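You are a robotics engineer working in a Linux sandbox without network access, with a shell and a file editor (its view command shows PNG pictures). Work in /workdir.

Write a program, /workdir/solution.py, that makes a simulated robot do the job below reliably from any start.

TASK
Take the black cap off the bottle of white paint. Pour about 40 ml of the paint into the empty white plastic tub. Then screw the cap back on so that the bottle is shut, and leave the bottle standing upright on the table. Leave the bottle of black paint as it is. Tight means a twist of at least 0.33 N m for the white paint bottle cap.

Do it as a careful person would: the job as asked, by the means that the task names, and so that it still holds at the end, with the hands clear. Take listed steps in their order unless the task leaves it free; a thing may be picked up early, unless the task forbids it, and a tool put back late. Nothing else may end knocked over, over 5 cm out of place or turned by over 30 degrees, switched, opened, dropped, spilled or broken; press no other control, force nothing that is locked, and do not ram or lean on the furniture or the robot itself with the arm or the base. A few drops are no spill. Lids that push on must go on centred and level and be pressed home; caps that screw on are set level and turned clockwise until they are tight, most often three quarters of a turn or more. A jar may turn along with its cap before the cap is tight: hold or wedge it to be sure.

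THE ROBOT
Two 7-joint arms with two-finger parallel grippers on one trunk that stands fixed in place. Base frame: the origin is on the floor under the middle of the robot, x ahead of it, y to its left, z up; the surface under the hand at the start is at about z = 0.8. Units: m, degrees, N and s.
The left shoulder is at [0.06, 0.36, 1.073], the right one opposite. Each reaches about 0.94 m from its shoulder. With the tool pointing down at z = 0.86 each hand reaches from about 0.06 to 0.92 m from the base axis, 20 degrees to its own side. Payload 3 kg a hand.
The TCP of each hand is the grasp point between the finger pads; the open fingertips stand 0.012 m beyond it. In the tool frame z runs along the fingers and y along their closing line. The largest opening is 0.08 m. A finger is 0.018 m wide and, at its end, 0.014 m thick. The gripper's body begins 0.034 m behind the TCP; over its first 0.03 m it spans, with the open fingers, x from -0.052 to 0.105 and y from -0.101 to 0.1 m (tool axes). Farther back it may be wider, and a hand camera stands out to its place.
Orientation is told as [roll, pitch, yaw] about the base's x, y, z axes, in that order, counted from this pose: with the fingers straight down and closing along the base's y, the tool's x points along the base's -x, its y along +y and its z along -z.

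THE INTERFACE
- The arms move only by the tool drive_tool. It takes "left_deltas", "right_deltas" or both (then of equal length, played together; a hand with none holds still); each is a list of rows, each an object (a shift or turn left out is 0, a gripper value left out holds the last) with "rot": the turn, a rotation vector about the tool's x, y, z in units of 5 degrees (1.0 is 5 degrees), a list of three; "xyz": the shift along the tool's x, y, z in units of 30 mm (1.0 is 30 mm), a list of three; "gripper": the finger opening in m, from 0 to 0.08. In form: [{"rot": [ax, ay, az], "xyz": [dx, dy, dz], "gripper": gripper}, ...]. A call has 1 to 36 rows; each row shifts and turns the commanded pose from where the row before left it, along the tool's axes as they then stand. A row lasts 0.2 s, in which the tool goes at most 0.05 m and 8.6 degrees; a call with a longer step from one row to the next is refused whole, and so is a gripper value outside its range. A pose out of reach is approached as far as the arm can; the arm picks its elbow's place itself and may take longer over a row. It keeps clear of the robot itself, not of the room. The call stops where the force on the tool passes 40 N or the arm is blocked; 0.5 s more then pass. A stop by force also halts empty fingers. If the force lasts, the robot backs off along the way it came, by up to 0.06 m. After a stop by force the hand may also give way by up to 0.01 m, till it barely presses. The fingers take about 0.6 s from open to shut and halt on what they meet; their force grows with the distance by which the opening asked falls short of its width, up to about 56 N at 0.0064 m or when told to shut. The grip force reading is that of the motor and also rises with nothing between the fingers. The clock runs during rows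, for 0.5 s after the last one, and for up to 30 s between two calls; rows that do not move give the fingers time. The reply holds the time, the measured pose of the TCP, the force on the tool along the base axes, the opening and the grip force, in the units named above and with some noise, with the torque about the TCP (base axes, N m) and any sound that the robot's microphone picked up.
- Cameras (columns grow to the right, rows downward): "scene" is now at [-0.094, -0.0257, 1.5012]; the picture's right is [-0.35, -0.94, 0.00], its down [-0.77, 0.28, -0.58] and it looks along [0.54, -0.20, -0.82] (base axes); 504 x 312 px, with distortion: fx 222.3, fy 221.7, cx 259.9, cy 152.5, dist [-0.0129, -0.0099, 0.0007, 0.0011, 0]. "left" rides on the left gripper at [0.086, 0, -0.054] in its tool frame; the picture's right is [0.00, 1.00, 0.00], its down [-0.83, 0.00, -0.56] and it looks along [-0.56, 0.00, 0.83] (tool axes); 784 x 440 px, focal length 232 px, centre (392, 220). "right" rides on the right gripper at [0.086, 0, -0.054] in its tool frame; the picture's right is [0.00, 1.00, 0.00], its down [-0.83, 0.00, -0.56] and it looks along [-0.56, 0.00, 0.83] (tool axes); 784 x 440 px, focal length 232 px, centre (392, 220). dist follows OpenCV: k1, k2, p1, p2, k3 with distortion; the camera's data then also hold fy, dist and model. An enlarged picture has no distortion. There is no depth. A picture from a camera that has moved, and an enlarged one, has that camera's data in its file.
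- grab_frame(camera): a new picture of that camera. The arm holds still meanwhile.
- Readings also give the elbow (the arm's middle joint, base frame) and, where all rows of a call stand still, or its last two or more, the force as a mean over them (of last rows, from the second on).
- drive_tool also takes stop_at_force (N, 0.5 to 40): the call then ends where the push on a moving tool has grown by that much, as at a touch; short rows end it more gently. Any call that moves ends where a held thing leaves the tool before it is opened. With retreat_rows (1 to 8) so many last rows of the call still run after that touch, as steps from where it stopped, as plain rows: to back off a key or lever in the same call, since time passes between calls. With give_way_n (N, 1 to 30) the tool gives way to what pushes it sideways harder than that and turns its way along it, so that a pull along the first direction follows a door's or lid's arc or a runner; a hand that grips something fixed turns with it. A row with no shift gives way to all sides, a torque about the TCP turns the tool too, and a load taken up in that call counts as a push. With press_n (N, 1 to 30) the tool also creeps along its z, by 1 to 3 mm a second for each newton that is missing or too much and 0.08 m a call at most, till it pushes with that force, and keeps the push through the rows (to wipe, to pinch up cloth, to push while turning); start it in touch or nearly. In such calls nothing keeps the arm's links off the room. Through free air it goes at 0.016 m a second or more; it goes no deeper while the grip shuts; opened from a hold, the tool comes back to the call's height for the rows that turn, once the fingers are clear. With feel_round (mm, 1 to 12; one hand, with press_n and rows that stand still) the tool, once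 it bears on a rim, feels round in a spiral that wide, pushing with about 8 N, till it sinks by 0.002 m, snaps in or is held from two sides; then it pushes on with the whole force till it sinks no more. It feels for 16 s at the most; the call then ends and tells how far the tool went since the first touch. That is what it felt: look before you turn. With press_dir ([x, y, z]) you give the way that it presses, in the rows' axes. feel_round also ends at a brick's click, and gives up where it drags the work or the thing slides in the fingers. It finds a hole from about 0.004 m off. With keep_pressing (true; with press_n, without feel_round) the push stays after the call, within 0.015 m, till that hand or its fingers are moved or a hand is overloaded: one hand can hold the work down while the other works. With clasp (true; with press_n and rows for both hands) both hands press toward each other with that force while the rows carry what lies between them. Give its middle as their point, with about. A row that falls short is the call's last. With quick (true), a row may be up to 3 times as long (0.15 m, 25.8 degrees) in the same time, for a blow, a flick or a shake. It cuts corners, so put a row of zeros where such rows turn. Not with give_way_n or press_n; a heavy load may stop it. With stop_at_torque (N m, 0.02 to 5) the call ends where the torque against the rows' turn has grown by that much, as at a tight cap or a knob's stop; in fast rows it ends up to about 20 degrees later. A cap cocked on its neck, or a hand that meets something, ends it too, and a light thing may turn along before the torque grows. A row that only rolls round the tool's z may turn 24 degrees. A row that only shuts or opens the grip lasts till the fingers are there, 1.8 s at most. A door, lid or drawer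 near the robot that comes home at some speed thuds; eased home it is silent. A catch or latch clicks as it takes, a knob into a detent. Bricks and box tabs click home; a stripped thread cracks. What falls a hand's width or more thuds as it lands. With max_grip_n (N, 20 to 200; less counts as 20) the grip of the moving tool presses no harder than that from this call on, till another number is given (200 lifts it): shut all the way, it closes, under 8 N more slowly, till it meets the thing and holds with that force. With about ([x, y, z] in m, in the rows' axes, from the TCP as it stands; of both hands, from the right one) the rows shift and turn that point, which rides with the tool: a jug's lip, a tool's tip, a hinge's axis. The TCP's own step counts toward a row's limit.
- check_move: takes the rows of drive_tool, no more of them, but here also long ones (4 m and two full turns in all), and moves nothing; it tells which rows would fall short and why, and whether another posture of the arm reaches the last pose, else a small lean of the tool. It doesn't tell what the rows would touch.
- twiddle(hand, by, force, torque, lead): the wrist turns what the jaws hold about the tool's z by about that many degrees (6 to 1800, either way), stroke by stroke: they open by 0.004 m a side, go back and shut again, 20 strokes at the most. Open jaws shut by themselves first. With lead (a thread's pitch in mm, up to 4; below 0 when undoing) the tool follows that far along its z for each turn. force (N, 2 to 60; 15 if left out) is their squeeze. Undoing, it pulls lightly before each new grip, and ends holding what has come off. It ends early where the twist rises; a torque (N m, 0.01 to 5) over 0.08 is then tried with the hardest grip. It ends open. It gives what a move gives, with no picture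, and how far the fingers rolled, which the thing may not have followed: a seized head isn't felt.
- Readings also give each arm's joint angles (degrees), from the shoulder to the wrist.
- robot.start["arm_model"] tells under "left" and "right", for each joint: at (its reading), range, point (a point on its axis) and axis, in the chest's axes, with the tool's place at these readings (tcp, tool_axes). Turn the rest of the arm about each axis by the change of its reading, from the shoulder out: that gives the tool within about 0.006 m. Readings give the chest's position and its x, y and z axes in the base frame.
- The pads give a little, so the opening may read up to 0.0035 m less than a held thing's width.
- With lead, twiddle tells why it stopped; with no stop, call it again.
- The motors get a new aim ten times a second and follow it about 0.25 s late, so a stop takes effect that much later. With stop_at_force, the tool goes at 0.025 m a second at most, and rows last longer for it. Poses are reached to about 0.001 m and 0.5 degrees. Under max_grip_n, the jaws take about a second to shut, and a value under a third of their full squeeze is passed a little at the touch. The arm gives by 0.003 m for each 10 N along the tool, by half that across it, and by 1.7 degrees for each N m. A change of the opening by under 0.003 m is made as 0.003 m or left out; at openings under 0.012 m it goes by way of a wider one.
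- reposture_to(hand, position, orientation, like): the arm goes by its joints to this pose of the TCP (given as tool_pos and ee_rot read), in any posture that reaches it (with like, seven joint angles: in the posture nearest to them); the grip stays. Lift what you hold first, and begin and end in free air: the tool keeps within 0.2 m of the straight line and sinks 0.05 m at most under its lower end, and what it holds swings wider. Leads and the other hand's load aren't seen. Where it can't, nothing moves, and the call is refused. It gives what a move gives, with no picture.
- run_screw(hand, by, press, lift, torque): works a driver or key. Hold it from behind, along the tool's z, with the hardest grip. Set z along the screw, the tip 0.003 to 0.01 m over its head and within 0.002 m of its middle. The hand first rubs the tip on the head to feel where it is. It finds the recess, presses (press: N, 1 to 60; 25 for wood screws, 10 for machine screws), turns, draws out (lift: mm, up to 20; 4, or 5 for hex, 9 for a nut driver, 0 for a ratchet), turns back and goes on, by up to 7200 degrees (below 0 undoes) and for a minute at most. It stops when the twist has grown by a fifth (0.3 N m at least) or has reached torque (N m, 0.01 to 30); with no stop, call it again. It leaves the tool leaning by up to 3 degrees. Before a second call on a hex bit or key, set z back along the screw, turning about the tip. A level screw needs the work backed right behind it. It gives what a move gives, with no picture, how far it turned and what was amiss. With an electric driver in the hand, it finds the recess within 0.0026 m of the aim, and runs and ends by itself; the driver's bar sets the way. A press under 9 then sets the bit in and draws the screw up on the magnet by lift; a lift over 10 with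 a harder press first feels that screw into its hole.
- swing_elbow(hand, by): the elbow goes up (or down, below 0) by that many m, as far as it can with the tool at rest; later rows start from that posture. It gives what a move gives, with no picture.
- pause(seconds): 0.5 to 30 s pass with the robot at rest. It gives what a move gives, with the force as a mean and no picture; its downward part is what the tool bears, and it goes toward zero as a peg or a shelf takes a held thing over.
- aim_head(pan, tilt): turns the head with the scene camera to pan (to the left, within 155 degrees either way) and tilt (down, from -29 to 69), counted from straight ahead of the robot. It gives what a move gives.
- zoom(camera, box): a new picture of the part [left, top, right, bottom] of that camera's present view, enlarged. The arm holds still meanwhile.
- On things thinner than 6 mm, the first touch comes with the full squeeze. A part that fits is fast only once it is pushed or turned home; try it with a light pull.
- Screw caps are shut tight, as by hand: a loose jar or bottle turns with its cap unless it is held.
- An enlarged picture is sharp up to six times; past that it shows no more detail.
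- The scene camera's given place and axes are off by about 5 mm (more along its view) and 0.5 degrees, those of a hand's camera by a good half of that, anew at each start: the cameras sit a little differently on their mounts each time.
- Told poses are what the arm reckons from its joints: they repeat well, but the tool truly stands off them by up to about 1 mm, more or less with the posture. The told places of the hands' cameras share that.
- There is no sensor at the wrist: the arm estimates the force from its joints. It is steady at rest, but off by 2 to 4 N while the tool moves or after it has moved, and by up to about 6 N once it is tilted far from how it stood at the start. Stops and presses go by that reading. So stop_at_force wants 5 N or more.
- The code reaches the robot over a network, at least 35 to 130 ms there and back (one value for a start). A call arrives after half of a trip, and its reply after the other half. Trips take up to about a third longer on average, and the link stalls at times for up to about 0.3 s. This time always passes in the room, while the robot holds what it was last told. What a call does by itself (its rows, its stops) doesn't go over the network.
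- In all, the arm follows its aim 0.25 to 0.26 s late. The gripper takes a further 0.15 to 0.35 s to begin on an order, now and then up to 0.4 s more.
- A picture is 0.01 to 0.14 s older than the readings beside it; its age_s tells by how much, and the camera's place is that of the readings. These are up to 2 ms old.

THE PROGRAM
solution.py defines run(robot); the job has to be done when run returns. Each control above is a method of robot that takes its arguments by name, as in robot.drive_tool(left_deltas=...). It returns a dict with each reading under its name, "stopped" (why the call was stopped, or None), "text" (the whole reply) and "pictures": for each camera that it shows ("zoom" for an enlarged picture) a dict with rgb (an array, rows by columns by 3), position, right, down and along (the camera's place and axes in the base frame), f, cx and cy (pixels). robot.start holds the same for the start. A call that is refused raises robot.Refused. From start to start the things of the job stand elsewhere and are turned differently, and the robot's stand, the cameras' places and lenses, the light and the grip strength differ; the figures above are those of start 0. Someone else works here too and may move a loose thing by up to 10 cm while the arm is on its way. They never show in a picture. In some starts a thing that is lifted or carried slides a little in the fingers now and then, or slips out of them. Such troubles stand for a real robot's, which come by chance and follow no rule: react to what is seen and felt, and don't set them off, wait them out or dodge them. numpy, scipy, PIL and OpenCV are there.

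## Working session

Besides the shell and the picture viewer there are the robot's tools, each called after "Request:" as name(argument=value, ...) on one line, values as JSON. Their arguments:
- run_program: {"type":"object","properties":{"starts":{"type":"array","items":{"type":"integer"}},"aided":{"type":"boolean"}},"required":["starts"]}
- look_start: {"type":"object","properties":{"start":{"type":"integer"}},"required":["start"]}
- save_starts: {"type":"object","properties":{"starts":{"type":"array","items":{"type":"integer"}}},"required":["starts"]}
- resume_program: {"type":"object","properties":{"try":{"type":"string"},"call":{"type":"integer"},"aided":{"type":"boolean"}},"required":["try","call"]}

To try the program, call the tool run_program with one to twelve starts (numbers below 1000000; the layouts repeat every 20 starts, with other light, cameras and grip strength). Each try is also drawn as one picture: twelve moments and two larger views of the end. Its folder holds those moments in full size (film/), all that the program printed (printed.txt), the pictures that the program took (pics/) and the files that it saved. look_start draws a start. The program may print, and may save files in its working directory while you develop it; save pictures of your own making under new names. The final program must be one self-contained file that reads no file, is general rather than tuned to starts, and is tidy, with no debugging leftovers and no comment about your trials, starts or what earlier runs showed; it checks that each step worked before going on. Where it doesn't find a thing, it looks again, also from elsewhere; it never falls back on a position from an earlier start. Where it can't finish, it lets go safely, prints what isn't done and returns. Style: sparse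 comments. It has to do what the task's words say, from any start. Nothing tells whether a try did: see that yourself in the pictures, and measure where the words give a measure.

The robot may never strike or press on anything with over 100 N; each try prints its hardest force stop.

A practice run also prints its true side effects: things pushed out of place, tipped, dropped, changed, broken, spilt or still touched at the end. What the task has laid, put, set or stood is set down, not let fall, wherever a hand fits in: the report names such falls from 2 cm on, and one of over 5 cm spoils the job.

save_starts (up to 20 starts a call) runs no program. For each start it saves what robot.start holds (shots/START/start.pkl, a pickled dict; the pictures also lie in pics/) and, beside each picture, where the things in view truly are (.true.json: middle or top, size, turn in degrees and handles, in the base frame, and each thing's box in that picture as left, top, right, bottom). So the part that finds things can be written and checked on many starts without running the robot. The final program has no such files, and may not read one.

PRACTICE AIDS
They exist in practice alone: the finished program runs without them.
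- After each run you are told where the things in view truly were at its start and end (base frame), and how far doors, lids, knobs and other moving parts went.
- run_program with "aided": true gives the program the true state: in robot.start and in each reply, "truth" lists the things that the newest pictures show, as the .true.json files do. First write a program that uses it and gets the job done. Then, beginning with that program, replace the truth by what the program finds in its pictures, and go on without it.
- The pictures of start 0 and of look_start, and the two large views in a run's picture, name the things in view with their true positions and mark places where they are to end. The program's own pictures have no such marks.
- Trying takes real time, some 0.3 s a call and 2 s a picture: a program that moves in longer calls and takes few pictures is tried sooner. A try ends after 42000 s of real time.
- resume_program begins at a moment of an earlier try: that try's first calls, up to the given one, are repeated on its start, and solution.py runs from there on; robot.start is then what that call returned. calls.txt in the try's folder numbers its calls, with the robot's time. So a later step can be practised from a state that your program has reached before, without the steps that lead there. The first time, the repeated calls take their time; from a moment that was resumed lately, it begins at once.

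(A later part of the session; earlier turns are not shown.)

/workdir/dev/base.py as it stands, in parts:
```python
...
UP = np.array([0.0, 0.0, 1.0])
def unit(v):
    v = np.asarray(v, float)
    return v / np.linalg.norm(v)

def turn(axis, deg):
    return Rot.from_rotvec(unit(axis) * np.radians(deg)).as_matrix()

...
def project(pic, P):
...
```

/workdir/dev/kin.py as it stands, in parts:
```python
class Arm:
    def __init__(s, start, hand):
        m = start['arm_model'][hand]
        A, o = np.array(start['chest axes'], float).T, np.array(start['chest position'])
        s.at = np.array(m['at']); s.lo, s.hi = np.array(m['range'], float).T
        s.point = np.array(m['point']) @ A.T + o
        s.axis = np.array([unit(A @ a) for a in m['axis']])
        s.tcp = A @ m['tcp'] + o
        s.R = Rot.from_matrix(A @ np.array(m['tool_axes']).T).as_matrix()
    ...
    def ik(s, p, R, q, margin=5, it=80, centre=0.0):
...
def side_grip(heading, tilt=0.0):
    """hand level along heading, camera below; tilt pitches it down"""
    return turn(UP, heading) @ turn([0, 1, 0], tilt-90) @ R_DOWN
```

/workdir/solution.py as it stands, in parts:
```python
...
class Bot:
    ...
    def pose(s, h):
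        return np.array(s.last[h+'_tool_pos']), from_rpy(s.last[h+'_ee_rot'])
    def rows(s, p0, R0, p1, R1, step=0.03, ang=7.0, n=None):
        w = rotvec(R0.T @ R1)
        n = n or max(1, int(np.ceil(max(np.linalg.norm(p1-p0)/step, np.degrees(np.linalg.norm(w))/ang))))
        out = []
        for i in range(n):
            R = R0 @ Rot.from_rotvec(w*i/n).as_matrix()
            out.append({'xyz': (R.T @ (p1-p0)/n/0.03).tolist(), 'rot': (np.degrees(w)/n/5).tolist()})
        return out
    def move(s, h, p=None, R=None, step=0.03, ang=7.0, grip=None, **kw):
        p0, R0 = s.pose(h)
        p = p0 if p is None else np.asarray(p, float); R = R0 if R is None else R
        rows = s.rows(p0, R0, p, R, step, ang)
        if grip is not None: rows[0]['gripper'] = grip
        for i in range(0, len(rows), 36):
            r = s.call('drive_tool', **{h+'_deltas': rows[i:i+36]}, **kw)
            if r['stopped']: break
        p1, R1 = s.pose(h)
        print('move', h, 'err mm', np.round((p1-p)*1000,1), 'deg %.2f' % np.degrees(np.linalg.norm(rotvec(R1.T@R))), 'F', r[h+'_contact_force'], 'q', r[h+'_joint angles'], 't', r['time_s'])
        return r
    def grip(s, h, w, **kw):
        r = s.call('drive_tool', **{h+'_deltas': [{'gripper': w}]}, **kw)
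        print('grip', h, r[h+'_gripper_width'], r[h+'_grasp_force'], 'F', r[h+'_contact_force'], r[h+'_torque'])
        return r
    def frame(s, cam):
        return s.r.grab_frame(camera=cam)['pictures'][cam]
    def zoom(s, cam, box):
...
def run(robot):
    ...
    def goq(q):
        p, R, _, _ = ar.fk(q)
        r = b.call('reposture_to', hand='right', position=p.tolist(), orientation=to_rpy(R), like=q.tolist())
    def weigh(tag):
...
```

```bash
cd /workdir; cat > dev/tools.py <<'EOF'
import json, glob, pickle, os, sys
import numpy as np, cv2
def load(png):
    d = json.load(open(png[:-4]+'.json'))
    p = {k: (np.array(v, float) if isinstance(v, list) else v) for k, v in d.items()}
    p['rgb'] = cv2.imread(png)[:, :, ::-1].copy()
    return p
def gain(im, g=None):
    g = g or 235/np.percentile(im, 98)
    return np.clip(im.astype(float)*g, 0, 255).astype(np.uint8)
def sheet(ims, cols, path='/tmp/a.png'):
    h = max(i.shape[0] for i in ims); w = max(i.shape[1] for i in ims)
    M = np.zeros((h*((len(ims)+cols-1)//cols), w*cols, 3), np.uint8)
    for k, i in enumerate(ims):
        if i.ndim == 2: i = np.dstack([i]*3)
        M[(k//cols)*h:(k//cols)*h+i.shape[0], (k%cols)*w:(k%cols)*w+i.shape[1]] = i
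    cv2.imwrite(path, M[:, :, ::-1])
np.set_printoptions(precision=4, suppress=True, linewidth=170)
EOF
cat > /tmp/t.py <<'EOF'
exec(open('/workdir/dev/base.py').read()); exec(open('/workdir/dev/kin.py').read()); exec(open('/workdir/dev/tools.py').read())
p=load('/workdir/runs/003_start0/pics/010_right.png')
# rectify onto the vertical plane through the bottle's axis
xs=np.arange(-0.04,0.04,0.0002); hs=np.arange(0.17,-0.01,-0.0002)
X,H=np.meshgrid(xs,hs)
P=np.stack([0.5+X,0.001+0*X,1.0185+H],-1)
uv=project(p,P).astype(np.float32)
a=gain(cv2.remap(p['rgb'],uv[...,0],uv[...,1],cv2.INTER_CUBIC))
p=load('/workdir/runs/002_start0/pics/001_zoom.png')
d=unit(np.array([0.521,0.023,0])-p['position']*[1,1,0]); s=np.cross(d,UP)
P=np.array([0.521,0.023,0.8])+X[...,None]*s+H[...,None]*UP
uv=project(p,P).astype(np.float32)
b=gain(cv2.remap(p['rgb'],uv[...,0],uv[...,1],cv2.INTER_CUBIC))
for im in (a,b):
    for h in range(0,170,10):
        y=int((0.17-h/1000)/0.0002); cv2.line(im,(0,y),(25,y),(255,0,0)); cv2.putText(im,str(h),(27,y+4),0,0.4,(255,0,0))
sheet([a,b],2)
st=pickle.load(open('/workdir/shots/0/start.pkl','rb'))
a=Arm(st,'left')
CAM=np.array([0.086,0,-0.054])
def view(T,az,rho,a_=0.135,hc=0.32):
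    d=turn(UP,az)@[1,0,0]
    c=np.array([*T,0.8+hc])-a_*d
    v=unit(np.array([*T,0.908])-c)
    R=turn(v,-rho)@side_grip(az,90-(np.degrees(np.arccos(-v[2]))-15))
    return c-R@CAM,R
for T in [(0.42,0.0),(0.49,-0.06),(0.45,-0.3),(0.55,-0.42),(0.6,-0.2),(0.77,-0.33),(0.77,-0.42),(0.75,-0.1)]:
    az=np.degrees(np.arctan2(T[1]-0.36,T[0]-0.06)); out=[]
    for rho in (45,75,100,-120):
        q=a.at.copy(); q[6]=rho
        q,e=a.ik(*view(T,az,rho),q,centre=20)
        out.append('%s %.3f'%(np.round(q).astype(int),e))
    print(T,round(az),*out)
EOF
python3 /tmp/t.py
```

```text
(0.42, 0.0) -45 [ 10 -27  24 147  38  44   7] 0.000 [  3 -32  27 153  55  44  18] 0.000 [  1 -38  30 160  69  43  31] 0.000 [ 47 -38   6 169 -55  17 -59] 0.005
(0.49, -0.06) -44 [ 17  -9  19 133  27  39  16] 0.000 [ 12 -13  22 140  45  34  27] 0.000 [  9 -17  26 146  63  30  36] 0.000 [ 35 -18  13 153 -63  14 -53] 0.000
(0.45, -0.3) -59 [40 20 15 98 11 43 29] 0.000 [ 43  15  10 109  29  34  42] 0.000 [ 46  11   7 118  45  25  52] 0.000 [ 27  11  38 122 -69  23 -54] 0.000
(0.55, -0.42) -58 [49 64 13 24  1 71 37] 0.017 [52 46 -2 60 25 51 51] 0.000 [ 60  38 -12  78  43  38  62] 0.000 [ 48  35  19  87 -56  30 -72] 0.000
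(0.6, -0.2) -46 [33 21  8 95 14 45 28] 0.000 [ 35  16   3 106  31  35  41] 0.000 [ 39  13   0 115  46  26  52] 0.000 [ 27  11  24 120 -65  21 -57] 0.000
(0.77, -0.33) -44 [34 59 13 36  0 63 37] 0.077 [29 59 20 41  1 53 62] 0.032 [41 58 -9 43 35 50 74] 0.000 [ 45  48   8  65 -39  34 -86] 0.000
(0.77, -0.42) -48 [39 61 12 35  0 61 38] 0.137 [35 62 17 37  1 53 63] 0.095 [38 75 19 16  1 57 85] 0.053 [  60   65  -19   38   -3   40 -104] 0.021
(0.75, -0.1) -34 [27 31  1 79 16 50 28] 0.000 [31 25 -6 93 33 40 42] 0.000 [ 37  21 -11 103  47  31  54] 0.000 [ 27  18  11 110 -58  22 -63] 0.000
```

View /tmp/a.png

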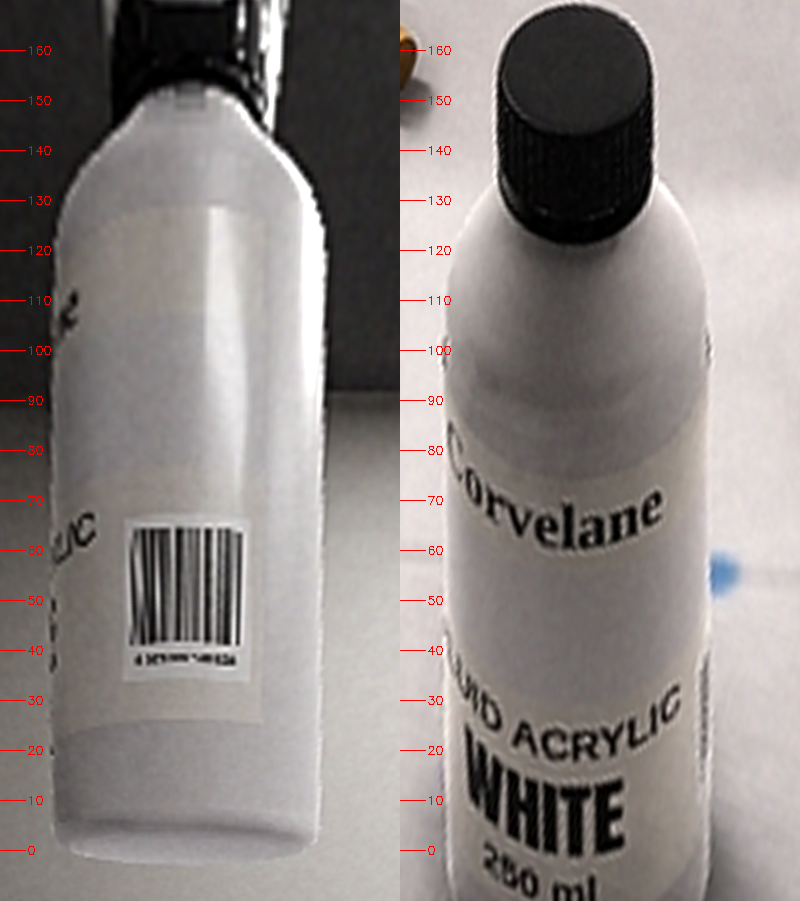

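```bash
cd /workdir; cat > dev/a_geom.py <<'EOF'
"""Uncap the white paint, pour about 40 ml into the tub, cap it and stand it on the table."""
import warnings

import cv2
import numpy as np
from scipy import ndimage, optimize
from scipy.spatial.transform import Rotation

UP = np.array([0.0, 0.0, 1.0])
DOWNWARD = np.diag([-1.0, 1.0, -1.0])
CAMERA_IN_TOOL = np.array([0.086, 0.0, -0.054])

TABLE = 0.8
BOTTLE_R, NECK_R, MOUTH_H = 0.026, 0.013, 0.156
CAP_R, CAP_H, CAP_MID = 0.0155, 0.016, 0.151
TUB_R, TUB_H = 0.054, 0.108
GRIP_H = 0.061
STATION = np.array([0.5, 0.0, 1.08])
TARGET_ML = 40.0


class GiveUp(Exception):
    pass


# Geometry

def unit(v):
    v = np.asarray(v, float)
    return v / np.linalg.norm(v, axis=-1, keepdims=True)


def turn(axis, degrees):
    return Rotation.from_rotvec(unit(axis) * np.radians(degrees)).as_matrix()


def rotvec(R):
    return Rotation.from_matrix(R).as_rotvec()


def bearing(degrees):
    a = np.radians(degrees)
    return np.stack([np.cos(a), np.sin(a), np.zeros_like(a)], -1)


def at_height(xy, z):
    return np.array([xy[0], xy[1], z])


def apart(a, b):
    return float(np.hypot(a[0] - b[0], a[1] - b[1]))


def from_rpy(rpy):
    return Rotation.from_euler('xyz', rpy, degrees=True).as_matrix() @ DOWNWARD


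def to_rpy(R):
    with warnings.catch_warnings():
        warnings.simplefilter('ignore')
        return Rotation.from_matrix(R @ DOWNWARD.T).as_euler('xyz', degrees=True).tolist()


def side_grip(heading, tilt=0.0):
    """Hand level along the heading with its camera below, then pitched down by the tilt."""
    return turn(UP, heading) @ turn([0, 1, 0], tilt - 90) @ DOWNWARD


class Arm:
    def __init__(self, start, hand):
        model = start['arm_model'][hand]
        axes, origin = np.array(start['chest axes'], float).T, np.array(start['chest position'])
        self.at = np.array(model['at'])
        self.low, self.high = np.array(model['range'], float).T
        self.points = np.array(model['point']) @ axes.T + origin
        self.axes = unit(np.array(model['axis']) @ axes.T)
        self.tcp = axes @ model['tcp'] + origin
        self.R = Rotation.from_matrix(axes @ np.array(model['tool_axes']).T).as_matrix()

    def forward(self, q):
        turns = Rotation.from_rotvec(self.axes * np.radians(q - self.at)[:, None]).as_matrix()
        R, t, points, axes = np.eye(3), np.zeros(3), [], []
        for point, axis, T in zip(self.points, self.axes, turns):
            points.append(R @ point + t)
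            axes.append(R @ axis)
            t, R = t + R @ (point - T @ point), R @ T
        return R @ self.tcp + t, R @ self.R, np.array(points), np.array(axes)

    def solve(self, p, R, q, margin=6.0):
        """Joint angles near q and well inside their ranges, or None."""
        q, span = np.array(q, float), self.high - self.low
        for k in range(40):
            here, turned, points, axes = self.forward(q)
            error = np.r_[p - here, 0.3 * rotvec(R @ turned.T)]
            if k >= 15 and np.linalg.norm(error) < 5e-4:
                return q
            J = np.r_[np.cross(axes, here - points).T, 0.3 * axes.T]
            inverse = J.T @ np.linalg.inv(J @ J.T + 1e-4 * np.eye(6))
            step = np.degrees(inverse @ error)
            if k < 15:
                off_middle = (2 * q - self.low - self.high) / span
                step -= (np.eye(7) - inverse @ J) @ (4000 * off_middle ** 3 / span)
            step *= min(1.0, 15 / (np.abs(step).max() + 1e-9))
            q = np.clip(q + step, self.low + margin, self.high - margin)
        return None

    def spheres(self, q):
        """Rough hull of forearm, wrist and hand: centres and radii."""
        p, R, joints, _ = self.forward(q)
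        hand = np.array([[0, 0, -0.01, 0.03], [0.086, 0, -0.062, 0.03], [-0.035, 0, -0.06, 0.025],
                         [0, -0.07, -0.07, 0.04], [0, 0, -0.07, 0.04], [0, 0.07, -0.07, 0.04],
                         [0, 0, -0.15, 0.06], [0, 0, -0.23, 0.06]])
        forearm = np.linspace(joints[5], joints[3], 6)
        return np.r_[p + hand[:, :3] @ R.T, forearm], np.r_[hand[:, 3], np.full(6, 0.075)]


def gap_between(a, b):
    return float((np.linalg.norm(a[0][:, None] - b[0], axis=-1) - a[1][:, None] - b[1]).min())


EOF
cat > dev/c_body.py <<'EOF'
# Moving and looking

class Body:
    def __init__(self, robot):
        self.robot = robot
        self.now = robot.start
        self.arms = {hand: Arm(robot.start, hand) for hand in ('left', 'right')}

    def do(self, control, **arguments):
        self.now = getattr(self.robot, control)(**arguments)
        return self.now

    def pose(self, hand):
        return np.array(self.now[hand + '_tool_pos']), from_rpy(self.now[hand + '_ee_rot'])

    def joints(self, hand):
        return np.array(self.now[hand + '_joint angles'])

    def width(self, hand):
        return self.now[hand + '_gripper_width']

    def drive(self, hand, rows, **options):
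        for first in range(0, len(rows), 36):
            if self.do('drive_tool', **{hand + '_deltas': rows[first:first + 36]}, **options)['stopped']:
                break
        return self.now['stopped']

    def follow(self, hand, poses, speed=0.2, spin=35.0, **options):
        """Drive through the poses, easing in and out; speed in m/s, spin in degrees/s."""
        knots = [self.pose(hand)] + list(poses)
        twists = [rotvec(a[1].T @ b[1]) for a, b in zip(knots, knots[1:])]
        lasts = [max(np.linalg.norm(b[0] - a[0]) / speed, np.degrees(np.linalg.norm(w)) / spin, 1e-6)
                 for a, b, w in zip(knots, knots[1:], twists)]
        ends = np.cumsum(lasts)
        count = int(np.ceil(ends[-1] / 0.2))
        shares = np.ones(count) if count < 2 else np.r_[0.3, 0.7, np.ones(count - 2), 0.7, 0.3]
        rows, (p, R) = [], knots[0]
        for t in np.cumsum(shares) / shares.sum() * ends[-1]:
            k = min(int(np.searchsorted(ends, t)), len(lasts) - 1)
            part = 1 - (ends[k] - t) / lasts[k]
            next_p = knots[k][0] + part * (knots[k + 1][0] - knots[k][0])
            next_R = knots[k][1] @ Rotation.from_rotvec(part * twists[k]).as_matrix()
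            rows.append({'xyz': (R.T @ (next_p - p) / 0.03).tolist(),
                         'rot': (np.degrees(rotvec(R.T @ next_R)) / 5).tolist()})
            p, R = next_p, next_R
        return self.drive(hand, rows, **options)

    def off_by(self, hand, p, R):
        here, turned = self.pose(hand)
        return np.linalg.norm(here - p), np.degrees(np.linalg.norm(rotvec(turned.T @ R)))

    def move(self, hand, p=None, R=None, via=(), exact=False, **options):
        here, turned = self.pose(hand)
        p, R = here if p is None else np.asarray(p, float), turned if R is None else R
        via = [(np.asarray(point, float), R) for point in via]
        limit = (0.0006, 0.3) if exact else (0.004, 2.0)
        for _ in range(3):
            stopped = self.follow(hand, via + [(p, R)], **options)
            shift, twist = self.off_by(hand, p, R)
            if stopped or (shift < limit[0] and twist < limit[1]):
                break
            via = []
        if shift > 0.006 or twist > 3:
            raise GiveUp(f'the {hand} hand did not get where it should ({stopped})')

    def reposture(self, hand, p, R, like):
        q = self.arms[hand].solve(p, R, like)
        try:
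            self.do('reposture_to', hand=hand, position=np.asarray(p).tolist(), orientation=to_rpy(R),
                    like=np.asarray(like if q is None else q, float).tolist())
        except self.robot.Refused:
            pass
        shift, twist = self.off_by(hand, p, R)
        if shift > 0.004 or twist > 2:
            self.move(hand, p, R)

    def grip(self, hand, opening, force=200):
        self.drive(hand, [{'gripper': opening}], max_grip_n=force)
        return self.width(hand)

    def look(self, camera):
        return self.do('grab_frame', camera=camera)['pictures'][camera]

    def zoom(self, camera, view, point, radius):
        """Enlarged picture of a sphere around the point; view is a plain picture from the same place."""
        height, width = view['rgb'].shape[:2]
        around = np.array([view['right'], -view['right'], view['down'], -view['down']])
        ray = unit(point - view['position'])
        around = unit(around - np.outer(around @ ray, ray))
        pixels = project(view, point + radius * around)
        middle = (pixels.min(0) + pixels.max(0)) / 2
        half = np.maximum(np.ptp(pixels, axis=0) / 2, height / 12)
        low = np.clip(middle - half, 0, [width - 30, height - 30])
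        high = np.clip(middle + half, low + 30, [width, height])
        box = [int(v) for v in np.r_[low, high]]
        return self.do('zoom', camera=camera, box=box)['pictures']['zoom']


EOF
cat > dev/b_vis0.py <<'EOF'
# Pictures

def project(picture, points):
    d = np.asarray(points, float) - picture['position']
    depth = np.maximum(d @ picture['along'], 1e-3)
    x, y = d @ picture['right'] / depth, d @ picture['down'] / depth
    if picture.get('dist') is not None:
        k1, k2, p1, p2, k3 = picture['dist']
        r2 = np.minimum(x * x + y * y, 2.5)
        k = 1 + r2 * (k1 + r2 * (k2 + r2 * k3))
        x, y = x * k + 2 * p1 * x * y + p2 * (r2 + 2 * x * x), y * k + p1 * (r2 + 2 * y * y) + 2 * p2 * x * y
    return np.stack([picture['cx'] + picture['f'] * x, picture['cy'] + picture.get('fy', picture['f']) * y], -1)


def gray(picture, blur=0.0):
    image = picture['rgb'].astype(np.float32).mean(2)
    return cv2.GaussianBlur(image, (0, 0), blur) if blur else image


def sample(picture, image, points):
    """Values of the image at points of the room; NaN outside the picture."""
    u, v = np.moveaxis(project(picture, points) - 0.5, -1, 0)
    return ndimage.map_coordinates(image, [v, u], order=1, cval=np.nan)


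EOF
cat > dev/d_plan.py <<'EOF'
# Planning the pour

RIGHT_SIDEWAYS = [16, 3, 6, 136, 107, 76, -141]
LIP_IN_TOOL = np.array([GRIP_H - MOUTH_H, 0.0, NECK_R])


def held_ml(tilt):
    """What the open bottle keeps at this tilt from upright."""
    h = np.arange(0.0015, MOUTH_H, 0.001)
    r = np.interp(h, [0.112, 0.120, 0.128, 0.137], [0.025, 0.0235, 0.019, 0.0118])
    cut = np.clip((r[-1] - (MOUTH_H - h) / np.tan(np.radians(tilt))) / r, -1, 1)
    return float(np.sum(r * r * (np.arccos(cut) - cut * np.sqrt(1 - cut * cut))) * 1e3)


def pouring_hull():
    """Points on the bottle and on the hand that holds it, in tool axes."""
    ring = bearing(np.arange(0, 360, 30))[:, [2, 0, 1]]
    bottle = [[GRIP_H - h, 0, 0] + r * ring
              for h, r in [(h, BOTTLE_R) for h in np.arange(0, 0.121, 0.02)] + [(0.14, 0.017), (MOUTH_H, NECK_R)]]
    palm = [[x, y, z] for x in (-0.035, 0, 0.035) for y in np.linspace(-0.1, 0.1, 9) for z in (-0.034, -0.1)]
    camera = [[x, y, z] for x in (-0.052, 0.07, 0.105) for y in (-0.025, 0, 0.025) for z in (-0.034, -0.09)]
    fingers = [[x, y, 0.012] for x in (-0.01, 0.01) for y in (-0.045, 0.045)]
    wrist = [[0, 0, z] + 0.065 * bearing(np.arange(0, 360, 30)) for z in (-0.14, -0.2, -0.26)]
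    return np.vstack(bottle + [palm, camera, fingers] + wrist)


def pouring_pose(tub, heading, tilt, obstacles):
    """Pose with the lip over the tub, as low as the things on the table allow."""
    R = side_grip(heading, tilt)
    lip = at_height(tub, 0.0) - 0.012 * bearing(heading)
    hull = lip + (pouring_hull() - LIP_IN_TOOL) @ R.T
    lift = TABLE + TUB_H + 0.018 - hull[:, 2].min()
    for place in obstacles:
        near = np.linalg.norm(hull[:, :2] - place[:2], axis=1) < BOTTLE_R + 0.03
        if near.any():
            lift = max(lift, TABLE + CAP_MID + CAP_H / 2 + 0.018 - hull[near, 2].min())
    return lip + lift * UP - R @ LIP_IN_TOOL, R


def watching_pose(tub, azimuth, roll, back):
    """Pose whose camera sees the far edge of the tub's floor, rolled about the line of sight."""
    camera = at_height(tub, TABLE + 0.32 + 1.8 * back) - (0.135 + back) * bearing(azimuth)
    sight = unit(at_height(tub, TABLE + TUB_H) - camera)
    lean = np.degrees(np.arccos(-sight[2])) - 15
    R = turn(sight, -roll) @ side_grip(azimuth, 90 - lean)
    return camera - R @ CAMERA_IN_TOOL, R


def plan_watch(arm, tub):
    shoulder = arm.points[0]
    azimuth = np.degrees(np.arctan2(tub[1] - shoulder[1], tub[0] - shoulder[0]))
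    for back in (0.0, 0.03, 0.06, 0.1, 0.15):
        for roll in (75, 100, -130):
            p, R = watching_pose(tub, azimuth, roll, back)
            q = arm.solve(p, R, [30, 15, 0, 105, np.sign(roll) * 35, 35, roll / 2], margin=10)
            if q is not None and q[3] > 30:
                return p, R, q
    raise GiveUp('the tub is out of reach')


def plan_heading(arms, tub, obstacles, watcher):
    """The way that the bottle's mouth points: a low pour within reach and clear of the other arm."""
    other, best = arms['left'].spheres(watcher), None
    for heading in (90, 75, 105, 60, 120, 45, 30):
        q, cost = RIGHT_SIDEWAYS, abs(heading - 85) * 2e-4
        for tilt in (35, 60, 80, 95):
            p, R = pouring_pose(tub, heading, tilt, obstacles)
            q = arms['right'].solve(p, R, q, margin=8)
            if q is None:
                break
            cost += 2 * max(0.0, 0.05 - gap_between(arms['right'].spheres(q), other))
            cost += p[2] if tilt == 80 else 0.0
        else:
            if best is None or cost < best[0]:
                best = cost, heading
    if best is None:
        raise GiveUp('no way to pour into the tub')
    return best[1]


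EOF
cat > dev/e5.py <<'EOF'
def thing(rep, name):
    for t in rep['truth']:
        if t['name'] == name: return t
def run(robot):
    b = Body(robot)
    def log(tag):
        r = b.now; out = []
        for n, h in (('white paint bottle', 'right'), ('white paint bottle', 'left'), ('white paint bottle cap', 'left')):
            t = thing(r, n)
            if t and b.width(h) < 0.06:
                p, R = b.pose(h); out.append('%s in %s %s tilt %s yaw %s' % (n[-3:], h, np.round(R.T@(t['centre']-p)*1000), t['tilt'], t['yaw']))
        print('L', tag, r['time_s'], 'w', b.width('left'), b.width('right'), *out, r['stopped'] or '', r.get('sound', ''))
    def where(n):
        t = thing(b.now, n); return None if t is None else np.array(t['centre'])
    S = turn([0, 1, 0], 10) @ DOWNWARD
    b.move('right', [0.45, -0.35, 1.25], S); b.move('left', [0.45, 0.15, 1.25], S)
    b.look('right'); K = where('black paint bottle'); T = where('used mixing tub'); b.look('left'); B = where('white paint bottle')
    print('B', B, 'T', T, 'K', K)
    Rr = side_grip(90)
    b.reposture('right', np.array([0.5, -0.42, 1.15]), Rr, [0, 5, -25, 135, 65, 105, -141])
    for z in (1.06, 1.0):
        for k in range(3):
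            b.move('left', at_height(B, z), DOWNWARD)
            v = b.look('left'); N = where('white paint bottle')
            if apart(N, B) < 0.004: break
            print('MOVED', B, N, z); B = N
        b.zoom('left', v, at_height(B, 0.951), 0.035)
    b.move('left', at_height(B, 0.951), DOWNWARD, exact=True)
    b.look('left'); print('B', where('white paint bottle'))
    b.grip('left', 0); log('grasp')
    b.move('left', at_height(B, 0.971)); b.look('left'); log('lift2')
    b.move('left', at_height(B, 1.17)); log('lift')
    top = STATION + (CAP_MID-GRIP_H)*UP
    b.move('left', top, DOWNWARD, exact=True); log('station')
    if b.width('left') < 0.02: return
    b.move('right', STATION-0.12*Rr[:, 2], Rr); b.look('right'); log('pre')
    b.move('right', STATION, Rr, exact=True)
    b.grip('right', 0, 40); b.look('right'); log('held')
    r = b.do('twiddle', hand='left', by=-900, force=40, torque=1.5, lead=-3); log('undone'); print(r['fingers rolled'])
    p, R = b.pose('left')
    b.move('left', at_height(p, top[2]+0.035)); b.move('left', R=DOWNWARD)
    v = b.look('left'); b.zoom('left', v, top+0.015*UP, 0.035); log('off')
    Tn = where('used mixing tub'); T = T if Tn is None else Tn
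    pw, Rw, qw = plan_watch(b.arms['left'], T)
    hd = plan_heading(b.arms, T, [K], qw); print('heading', hd, 'watch', np.round(qw))
    b.move('left', top+[0, 0.2, 0.08])
    p, R = pouring_pose(T, hd, 35, [K])
    b.move('right', at_height(p, 1.1), side_grip(hd)); log('over')
    b.move('right', p, R, speed=0.1, spin=20); log('35')
    b.move('left', pw, Rw); print('q', b.joints('left'), b.joints('right'))
    v = b.look('left'); log('watch')
    Tn = where('used mixing tub')
    if apart(Tn, T) > 0.004: print('TUB MOVED', T, Tn); return
    z0 = b.zoom('left', v, at_height(T, 0.895), 0.07)
    pts = at_height(T, 0.803) + np.array([r*bearing(a) for r in (0.005, 0.015, 0.025, 0.033) for a in range(0, 360, 20)])
    d = unit(at_height(T, 0) - at_height(v['position'], 0)); pts = pts[(pts-at_height(T, 0.803))@d > -0.005]
    ref = None; tilt = 55; onset = None
    while tilt < 92:
        b.follow('right', [pouring_pose(T, hd, tilt, [K])], speed=0.06, spin=10)
        b.do('pause', seconds=1.5 if onset is None else 4)
        got = np.degrees(np.arccos(-b.pose('right')[1][2, 0]))
        z = b.zoom('left', v, at_height(T, 0.88), 0.062)
        g = sample(z, gray(z, 2), pts); ref = g if ref is None else ref
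        frac = np.mean(g > 1.5*ref+4)
        print('P %.2f %.1f frac %.2f' % (got, held_ml(got), frac)); log('tilt')
        if onset is None and frac > 0.03: onset = got
        if onset is not None and held_ml(onset)-held_ml(got) > 40: break
        tilt += 4 if tilt < 63 else 1 if onset is None else 0.7
    b.follow('right', [pouring_pose(T, hd, t, [K]) for t in (tilt-10, tilt-25, 35)], speed=0.1, spin=20)
    b.do('pause', seconds=2); b.zoom('left', v, at_height(T, 0.88), 0.062); log('back')
    b.move('left', top+[0, 0.2, 0.08], DOWNWARD)
    b.move('right', at_height(b.pose('right')[0], 1.1), side_grip(hd), speed=0.1, spin=20)
    b.move('right', STATION, Rr, exact=True); b.look('right'); log('station')
    b.move('left', top+0.035*UP, DOWNWARD, via=[top+0.08*UP], exact=True)
    v = b.look('left'); b.zoom('left', v, top+0.015*UP, 0.035); log('above')
    b.move('left', top+0.018*UP, turn(UP, 50)@DOWNWARD, exact=True)
    b.drive('left', [{}]*8, press_n=6); log('pressed'); print(b.now['left_tool_pos'], b.now['left_contact_force'])
    r = b.do('twiddle', hand='left', by=900, force=30, torque=0.6, lead=3); log('tight'); print(r['text'].split('head pan')[1], r['left_tool_pos'], r['left_torque'])
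    b.move('left', top, DOWNWARD, exact=True); b.look('left')
    b.grip('left', 0); log('regrip')
    b.grip('right', 0.08); log('released')
    b.move('right', np.array([0.5, -0.42, 1.15]), via=[STATION-0.12*Rr[:, 2]])
    b.move('left', at_height(B, 0.965), via=[at_height(B, 1.17)]); log('low')
    b.follow('left', [(at_height(B, 0.945), DOWNWARD)], speed=0.01, stop_at_force=7); log('down'); print(b.now['left_tool_pos'])
    b.grip('left', 0.08)
    b.move('left', at_height(B, 1.1)); b.look('left'); print(thing(b.now, 'white paint bottle'), thing(b.now, 'white paint bottle cap'))
EOF
cat dev/a_geom.py dev/b_vis0.py dev/c_body.py dev/d_plan.py dev/e5.py > solution.py
cat > /tmp/t.py <<'EOF'
exec(open('/workdir/solution.py').read()); exec(open('/workdir/dev/tools.py').read())
import time
print([(t,round(held_ml(t))) for t in (1,30,40,50,55,60,65,70,75,78,80,82,84,86,88,89.9,93)])
for s in range(20):
    st=pickle.load(open(f'/workdir/shots/{s}/start.pkl','rb')); TT={}
    for c in ['scene','left','right']:
        for t in json.load(open(f'/workdir/shots/{s}/pics/000_{c}.true.json'))['things']: TT[t['name']]=np.array(t['centre'])
    arms={h:Arm(st,h) for h in ('left','right')}; T=TT['used mixing tub']; K=TT['black paint bottle']
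    t0=time.time()
    p,R,q=plan_watch(arms['left'],T); hd=plan_heading(arms,T,[K],q)
    gs=[];zs=[];qq=RIGHT_SIDEWAYS
    for t in (35,60,80,95):
        pp,RR=pouring_pose(T,hd,t,[K]); qq=arms['right'].solve(pp,RR,qq); gs.append(gap_between(arms['right'].spheres(qq),arms['left'].spheres(q))); zs.append((pp+RR@LIP_IN_TOOL)[2])
    print(s,np.round(q),hd,np.round(gs,3),np.round(zs,3),'%.1fs'%(time.time()-t0))
print(arms['right'].solve(np.array([0.5,-0.42,1.15]),side_grip(90),[0, 5, -25, 135, 65, 105, -141]))
EOF
python3 /tmp/t.py
```

```text
[(1, 259), (30, 256), (40, 255), (50, 251), (55, 247), (60, 240), (65, 231), (70, 217), (75, 193), (78, 170), (80, 151), (82, 131), (84, 110), (86, 90), (88, 70), (89.9, 52), (93, 27)]
0 [37. 23. -3. 96. 31. 38. 42.] 90 [0.149 0.154 0.122 0.073] [1.063 1.015 0.966 0.936] 0.2s
1 [43. 47. -7. 62. 36. 42. 69.] 90 [0.164 0.158 0.115 0.074] [1.063 1.015 0.966 0.936] 0.2s
2 [ 31.  -8.   6. 136.  39.  32.  32.] 90 [0.149 0.154 0.126 0.073] [1.063 1.015 0.966 0.936] 0.2s
3 [ 36.   6.   4. 120.  35.  33.  37.] 90 [0.149 0.153 0.126 0.073] [1.063 1.015 0.966 0.936] 0.2s
4 [ 36.   3.   5. 123.  35.  32.  36.] 90 [0.149 0.153 0.126 0.073] [1.063 1.015 0.966 0.936] 0.2s
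5 [ 40.  15.   2. 107.  32.  35.  41.] 90 [0.149 0.153 0.122 0.073] [1.063 1.015 0.966 0.936] 0.2s
6 [ 31.  -1.   3. 128.  37.  32.  34.] 105 [0.149 0.152 0.124 0.071] [1.063 1.015 0.966 0.936] 0.2s
7 [35. 22. -4. 98. 32. 38. 42.] 45 [0.099 0.096 0.089 0.06 ] [1.063 1.015 0.966 0.936] 0.2s
8 [ 36.   6.   4. 120.  35.  33.  37.] 90 [0.149 0.153 0.126 0.073] [1.063 1.015 0.966 0.936] 0.2s
9 [45. 25.  2. 93. 28. 39. 45.] 90 [0.149 0.146 0.11  0.072] [1.063 1.015 0.966 0.936] 0.2s
10 [ 32.  -6.   7. 134.  39.  32.  32.] 75 [0.147 0.153 0.126 0.073] [1.063 1.015 0.966 0.936] 0.2s
11 [46. 26.  3. 92. 27. 39. 45.] 105 [0.14  0.138 0.091 0.067] [1.082 1.036 0.966 0.936] 0.2s
12 [ 28. -11.   5. 139.  40.  32.  31.] 90 [0.149 0.154 0.126 0.073] [1.063 1.015 0.966 0.936] 0.2s
13 [ 41.  16.   2. 106.  31.  35.  41.] 30 [0.092 0.089 0.083 0.058] [1.063 1.015 0.966 0.936] 0.2s
14 [40. 55. -7. 49. 33. 47. 73.] 90 [0.164 0.157 0.112 0.071] [1.063 1.015 0.966 0.936] 0.2s
15 [ 36.  14.  -0. 109.  33.  35.  39.] 60 [0.133 0.131 0.121 0.069] [1.063 1.015 0.966 0.936] 0.2s
16 [42. 24.  1. 95. 29. 38. 44.] 75 [0.148 0.154 0.125 0.073] [1.063 1.015 0.966 0.936] 0.2s
17 [ 35.   1.   6. 126.  36.  32.  35.] 90 [0.149 0.153 0.126 0.073] [1.063 1.015 0.966 0.936] 0.2s
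18 [ 40.  15.   2. 107.  31.  35.  41.] 90 [0.149 0.153 0.122 0.073] [1.063 1.015 0.966 0.936] 0.2s
19 [ 42.  12.   5. 112.  32.  34.  40.] 90 [0.149 0.151 0.119 0.072] [1.063 1.015 0.966 0.936] 0.2s
[  -8.1621    5.2732  -27.9297  123.0383   67.6646  119.1057 -134.3646]
```

Request:
run_program(starts=[0,1,2], aided=true)

```text
start 0: the program crashed; ended at 10 s after 8 calls; force stops 0; side effects: none; picture: runs/006_start0/film.png
truly, at the start (base frame, m): white paint bottle middle [0.521, 0.023, 0.878], turned -103.0 degrees; used mixing tub middle [0.668, -0.184, 0.854], turned 22.0 degrees; black paint bottle middle [0.579, -0.338, 0.878], turned 132.0 degrees; white paint bottle cap middle [0.521, 0.023, 0.951], turned -103.0 degrees; black paint bottle cap middle [0.579, -0.338, 0.951], turned 132.0 degrees; foam brush middle [0.725, 0.124, 0.809], turned -130.0 degrees; foam brush head middle [0.785, 0.194, 0.811]; upturned paper cup middle [0.822, 0.064, 0.839], turned 87.0 degrees; empty paper cup middle [0.69, 0.4, 0.839], turned -90.0 degrees
truly, at the end (base frame, m): white paint bottle middle [0.521, 0.023, 0.878], turned -103.0 degrees; used mixing tub middle [0.668, -0.184, 0.854], turned 22.0 degrees; black paint bottle middle [0.579, -0.338, 0.878], turned 132.0 degrees; white paint bottle cap middle [0.521, 0.023, 0.951], turned -103.0 degrees; black paint bottle cap middle [0.579, -0.338, 0.951], turned 132.0 degrees; foam brush middle [0.725, 0.124, 0.809], turned -130.0 degrees; upturned paper cup middle [0.822, 0.064, 0.839], turned 87.0 degrees; foam brush head middle [0.785, 0.194, 0.811]
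B [0.521 0.023 0.878] T [ 0.668 -0.184  0.854] K [ 0.579 -0.338  0.878]
Traceback (most recent call last):
  File "solution.py", line 346, in run
    b.move('left', at_height(B, z), DOWNWARD)
    ~~~~~~^^^^^^^^^^^^^^^^^^^^^^^^^^^^^^^^^^^
  File "solution.py", line 198, in move
    here, turned = self.pose(hand)
                   ~~~~~~~~~^^^^^^
  File "solution.py", line 159, in pose
    return np.array(self.now[hand + '_tool_pos']), from_rpy(self.now[hand + '_ee_rot'])
                    ~~~~~~~~^^^^^^^^^^^^^^^^^^^^
KeyError: 'left_tool_pos'

start 1: the program crashed; ended at 11 s after 8 calls; force stops 0; side effects: none; picture: runs/006_start1/film.png
truly, at the start (base frame, m): white paint bottle middle [0.489, 0.005, 0.878], turned 114.0 degrees; used mixing tub middle [0.731, -0.328, 0.854], turned -84.0 degrees; black paint bottle middle [0.453, -0.538, 0.878], turned -39.0 degrees; white paint bottle cap middle [0.489, 0.005, 0.951], turned 114.0 degrees; black paint bottle cap middle [0.453, -0.538, 0.951], turned -39.0 degrees; foam brush middle [0.725, 0.074, 0.809], turned -130.0 degrees; upturned paper cup middle [0.84, -0.537, 0.839], turned 89.0 degrees; foam brush head middle [0.785, 0.144, 0.811]; empty paper cup middle [0.69, 0.35, 0.839], turned -90.0 degrees; upturned paper cup middle [0.822, 0.014, 0.839], turned 87.0 degrees
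truly, at the end (base frame, m): white paint bottle middle [0.489, 0.005, 0.878], turned 114.0 degrees; used mixing tub middle [0.731, -0.328, 0.854], turned -84.0 degrees; black paint bottle middle [0.453, -0.538, 0.878], turned -39.0 degrees; white paint bottle cap middle [0.489, 0.005, 0.951], turned 114.0 degrees; black paint bottle cap middle [0.453, -0.538, 0.951], turned -39.0 degrees; foam brush middle [0.725, 0.074, 0.809], turned -130.0 degrees; upturned paper cup middle [0.822, 0.014, 0.839], turned 87.0 degrees; foam brush head middle [0.785, 0.144, 0.811]
B [0.489 0.005 0.878] T [ 0.731 -0.328  0.854] K [ 0.453 -0.538  0.878]
Traceback (most recent call last):
  File "solution.py", line 346, in run
    b.move('left', at_height(B, z), DOWNWARD)
    ~~~~~~^^^^^^^^^^^^^^^^^^^^^^^^^^^^^^^^^^^
  File "solution.py", line 198, in move
    here, turned = self.pose(hand)
                   ~~~~~~~~~^^^^^^
  File "solution.py", line 159, in pose
    return np.array(self.now[hand + '_tool_pos']), from_rpy(self.now[hand + '_ee_rot'])
                    ~~~~~~~~^^^^^^^^^^^^^^^^^^^^
KeyError: 'left_tool_pos'

start 2: the program crashed; ended at 10 s after 8 calls; force stops 0; side effects: none; picture: runs/006_start2/film.png
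truly, at the start (base frame, m): white paint bottle middle [0.473, 0.059, 0.878], turned -21.0 degrees; used mixing tub middle [0.496, -0.091, 0.854], turned 36.0 degrees; black paint bottle middle [0.626, -0.29, 0.878], turned -166.0 degrees; black paint bottle cap middle [0.626, -0.29, 0.951], turned -166.0 degrees; white paint bottle cap middle [0.473, 0.059, 0.951], turned -21.0 degrees; upturned paper cup middle [0.822, 0.064, 0.839], turned 87.0 degrees
truly, at the end (base frame, m): white paint bottle middle [0.473, 0.059, 0.878], turned -21.0 degrees; used mixing tub middle [0.496, -0.091, 0.854], turned 36.0 degrees; black paint bottle middle [0.626, -0.29, 0.878], turned -166.0 degrees; white paint bottle cap middle [0.473, 0.059, 0.951], turned -21.0 degrees; black paint bottle cap middle [0.626, -0.29, 0.951], turned -166.0 degrees; foam brush middle [0.725, 0.124, 0.809], turned -130.0 degrees; upturned paper cup middle [0.822, 0.064, 0.839], turned 87.0 degrees; foam brush head middle [0.785, 0.194, 0.811]
B [0.473 0.059 0.878] T [ 0.496 -0.091  0.854] K [ 0.626 -0.29   0.878]
Traceback (most recent call last):
  File "solution.py", line 346, in run
    b.move('left', at_height(B, z), DOWNWARD)
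    ~~~~~~^^^^^^^^^^^^^^^^^^^^^^^^^^^^^^^^^^^
  File "solution.py", line 198, in move
    here, turned = self.pose(hand)
                   ~~~~~~~~~^^^^^^
  File "solution.py", line 159, in pose
    return np.array(self.now[hand + '_tool_pos']), from_rpy(self.now[hand + '_ee_rot'])
                    ~~~~~~~~^^^^^^^^^^^^^^^^^^^^
KeyError: 'left_tool_pos'
```

```bash
cd /workdir/runs; ls; grep -v "^L tilt" $(ls -d */ | tail -3 | head -1)printed.txt | cut -c1-200
```

```text
002_start0
003_start0
004_start0
005_start0
006_start0
006_start1
006_start2
B [0.521 0.023 0.878] T [ 0.668 -0.184  0.854] K [ 0.579 -0.338  0.878]
Traceback (most recent call last):
  File "solution.py", line 346, in run
    b.move('left', at_height(B, z), DOWNWARD)
    ~~~~~~^^^^^^^^^^^^^^^^^^^^^^^^^^^^^^^^^^^
  File "solution.py", line 198, in move
    here, turned = self.pose(hand)
                   ~~~~~~~~~^^^^^^
  File "solution.py", line 159, in pose
    return np.array(self.now[hand + '_tool_pos']), from_rpy(self.now[hand + '_ee_rot'])
                    ~~~~~~~~^^^^^^^^^^^^^^^^^^^^
KeyError: 'left_tool_pos'
```

```bash
cd /workdir; python3 - <<'EOF'
s=open('dev/c_body.py').read()
s=s.replace("self.now = robot.start\n","self.now = dict(robot.start)\n")
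s=s.replace("""        self.now = getattr(self.robot, control)(**arguments)
        return self.now
""","""        reply = getattr(self.robot, control)(**arguments)
        self.now.update(reply)
        return reply
""")
open('dev/c_body.py','w').write(s)
EOF
cat dev/a_geom.py dev/b_vis0.py dev/c_body.py dev/d_plan.py dev/e5.py > solution.py
```

```text
(no output)
```

Request:
run_program(starts=[0], aided=true)

```text
start 0: the program ran to its end; ended at 246 s after 136 calls; force stops 0; side effects: none; picture: runs/007_start0/film.png
truly, at the start (base frame, m): white paint bottle middle [0.521, 0.023, 0.878], turned -103.0 degrees; used mixing tub middle [0.668, -0.184, 0.854], turned 22.0 degrees; black paint bottle middle [0.579, -0.338, 0.878], turned 132.0 degrees; white paint bottle cap middle [0.521, 0.023, 0.951], turned -103.0 degrees; black paint bottle cap middle [0.579, -0.338, 0.951], turned 132.0 degrees; foam brush middle [0.725, 0.124, 0.809], turned -130.0 degrees; foam brush head middle [0.785, 0.194, 0.811]; upturned paper cup middle [0.822, 0.064, 0.839], turned 87.0 degrees; empty paper cup middle [0.69, 0.4, 0.839], turned -90.0 degrees
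truly, at the end (base frame, m): white paint bottle middle [0.523, 0.022, 0.878], turned -104.0 degrees; used mixing tub middle [0.668, -0.184, 0.854], turned 22.0 degrees; black paint bottle middle [0.579, -0.338, 0.878], turned 132.0 degrees; white paint bottle cap middle [0.523, 0.022, 0.951], turned 98.0 degrees; black paint bottle cap middle [0.579, -0.338, 0.951], turned 132.0 degrees; foam brush middle [0.725, 0.124, 0.809], turned -130.0 degrees; upturned paper cup middle [0.822, 0.064, 0.839], turned 87.0 degrees; foam brush head middle [0.785, 0.194, 0.811]
46.7 frac 0.98
L tilt 156.9 w 0.0299 0.0493 tle in right [-17.   0.  -0.] tilt 80 yaw -146.0 tle in left [ 64. -98. 184.] tilt 80 yaw -146.0 cap in left [-1. -0. -1.] tilt 32 yaw -75.0  
P 81.40 136.7 frac 0.98
L tilt 162.3 w 0.0299 0.0493 tle in right [-18.   0.  -1.] tilt 81 yaw -148.0 tle in left [ 63. -97. 185.] tilt 81 yaw -148.0 cap in left [-1. -0. -1.] tilt 32 yaw -75.0  
L back 168.2 w 0.0299 0.0493 tle in right [-18.  -1.  -0.] tilt 35 yaw -107.0 tle in left [  56. -103.  136.] tilt 35 yaw -107.0 cap in left [-1. -0. -1.] tilt 32 yaw -75.0  
L station 177.3 w 0.0299 0.0493 tle in right [-18.  -1.  -0.] tilt 0 yaw -104.0 tle in left [  -1. -199.  152.] tilt 0 yaw -104.0 cap in left [-1.  0. -1.] tilt 1 yaw -102.0  
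L above 180.5 w 0.0299 0.0493 tle in right [-19.  -1.   0.] tilt 0 yaw -104.0 tle in left [ -1.  -0. 106.] tilt 0 yaw -104.0 cap in left [-0. -0. -0.] tilt 0 yaw -103.0  
L pressed 185.3 w 0.0299 0.0493 tle in right [-19.  -1.   0.] tilt 0 yaw -104.0 tle in left [-0. -1. 82.] tilt 0 yaw -104.0 cap in left [-1.  1. -1.] tilt 0 yaw -53.0  
[0.4999, 0.0001, 1.1813] [-1.3, 1.4, 1.4]
L tight 226.3 w 0.0464 0.049 tle in right [-18.  -1.  -1.] tilt 0 yaw -105.0 tle in left [ 1.  1. 79.] tilt 0 yaw -105.0 cap in left [1. 0. 5.] tilt 0 yaw 97.0 the twist at the wrist rose to the torque asked for 
, tilt: [-20.2, 54.6]
fingers rolled: 530.0
strokes: 5
stopped: the twist at the wrist rose to the torque asked for [0.5008, -0.0017, 1.1767] [-0.05, -0.24, 0.11]
L regrip 232.9 w 0.0302 0.049 tle in right [-18.  -1.  -1.] tilt 0 yaw -105.0 tle in left [-2. -1. 73.] tilt 0 yaw -105.0 cap in left [-2.  1. -1.] tilt 0 yaw 97.0  
L released 234.1 w 0.0302 0.0799 tle in left [-2. -1. 73.] tilt 0 yaw -105.0 cap in left [-2.  1. -1.] tilt 0 yaw 97.0  
L low 239.3 w 0.0302 0.0799 tle in left [-2. -0. 72.] tilt 0 yaw -105.0 cap in left [-2.  0. -2.] tilt 0 yaw 97.0  
L down 242.2 w 0.0302 0.0799 tle in left [-2.  0. 73.] tilt 1 yaw -105.0 cap in left [-3.  0. -1.] tilt 1 yaw 98.0 stopped in row 12 (left hand): the force on the tool changed by as much as was asked; the commanded pose now lies on the row's line, as far along as the tool got 
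[0.5214, 0.0227, 0.9505]
{'name': 'white paint bottle', 'centre': [0.523, 0.022, 0.878], 'size': [0.052, 0.052, 0.156], 'yaw': -104.0, 'tilt': 0, 'foot_top_z': [0.8, 0.956]} {'name': 'white paint bottle cap', 'centre': [0.523, 0.022, 0.951], 'size': [0.031, 0.031, 0.016], 'yaw': 98.0, 'tilt': 0, 'foot_top_z': [0.943, 0.959]}
```

```bash
cd /workdir/runs; grep -v "^L tilt" $(ls -d */ | tail -1)printed.txt | cut -c1-200 | head -40
```

```text
B [0.521 0.023 0.878] T [ 0.668 -0.184  0.854] K [ 0.579 -0.338  0.878]
B [0.521 0.023 0.878]
L grasp 16.8 w 0.0299 0.0799 tle in left [-0. -0. 73.] tilt 0 yaw -103.0 cap in left [-1. -0. -1.] tilt 0 yaw -103.0  
L lift2 17.5 w 0.0299 0.0799 tle in left [-1.  0. 72.] tilt 0 yaw -103.0 cap in left [-1. -0. -1.] tilt 0 yaw -103.0  
L lift 19.5 w 0.0299 0.0799 tle in left [-1.  1. 73.] tilt 0 yaw -103.0 cap in left [-1.  0. -1.] tilt 0 yaw -103.0  
L station 21.8 w 0.0299 0.0799 tle in left [-1.  1. 72.] tilt 0 yaw -103.0 cap in left [-1.  0. -1.] tilt 0 yaw -103.0  
L pre 24.3 w 0.0299 0.0799 tle in left [-1.  0. 73.] tilt 0 yaw -103.0 cap in left [-1.  0. -1.] tilt 0 yaw -103.0  
L held 30.0 w 0.0299 0.0493 tle in right [-18.  -0.   0.] tilt 0 yaw -103.0 tle in left [-0.  0. 73.] tilt 0 yaw -103.0 cap in left [-0.  0. -1.] tilt 0 yaw -103.0  
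L undone 63.2 w 0.0302 0.0493 tle in right [-18.  -1.  -0.] tilt 0 yaw -103.0 tle in left [ 0. -0. 82.] tilt 0 yaw -103.0 cap in left [-1. -0. -1.] tilt 1 yaw -54.0 it has come off its thread and is s
-410.0
L off 67.1 w 0.0302 0.0493 tle in right [-18.  -1.  -0.] tilt 0 yaw -103.0 tle in left [  0.  -0. 109.] tilt 0 yaw -103.0 cap in left [-1. -0. -0.] tilt 1 yaw -103.0  
heading 90 watch [37. 23. -3. 96. 31. 38. 42.]
L over 72.0 w 0.0302 0.0493 tle in right [-18.  -0.  -0.] tilt 0 yaw -103.0 tle in left [-164. -463.  131.] tilt 0 yaw -103.0 cap in left [-1.  0. -1.] tilt 1 yaw -103.0  
L 35 74.8 w 0.0302 0.0493 tle in right [-18.  -1.  -0.] tilt 35 yaw -106.0 tle in left [-165. -452.  244.] tilt 35 yaw -106.0 cap in left [-1.  0. -1.] tilt 0 yaw -103.0  
q [21.4 23.3 15.  97.2 21.4 36.4 47.7] [   9.8   22.1  -16.1  108.3   64.3   75.2 -128.3]
L watch 77.8 w 0.0302 0.0493 tle in right [-18.  -1.  -0.] tilt 35 yaw -106.0 tle in left [  56. -103.  137.] tilt 35 yaw -106.0 cap in left [-1.  0. -1.] tilt 32 yaw -75.0  
P 55.10 246.5 frac 0.00
P 59.10 241.7 frac 0.00
P 62.90 235.5 frac 0.00
P 64.10 233.1 frac 0.00
P 65.10 230.9 frac 0.00
P 65.70 229.5 frac 0.00
P 67.10 226.0 frac 0.00
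P 68.00 223.5 frac 0.00
P 69.10 220.1 frac 0.00
P 70.00 217.0 frac 0.00
P 71.00 213.2 frac 0.00
P 72.00 209.1 frac 0.00
P 72.90 204.9 frac 0.00
P 74.20 198.0 frac 0.00
P 74.80 194.4 frac 0.00
P 76.20 184.8 frac 0.00
P 76.70 180.8 frac 0.08
P 77.70 172.3 frac 0.53
P 78.60 164.1 frac 0.86
P 79.10 159.3 frac 0.90
P 79.80 152.6 frac 0.98
P 80.40 146.7 frac 0.98
P 81.40 136.7 frac 0.98
L back 168.2 w 0.0299 0.0493 tle in right [-18.  -1.  -0.] tilt 35 yaw -107.0 tle in left [  56. -103.  136.] tilt 35 yaw -107.0 cap in left [-1. -0. -1.] tilt 32 yaw -75.0  
```

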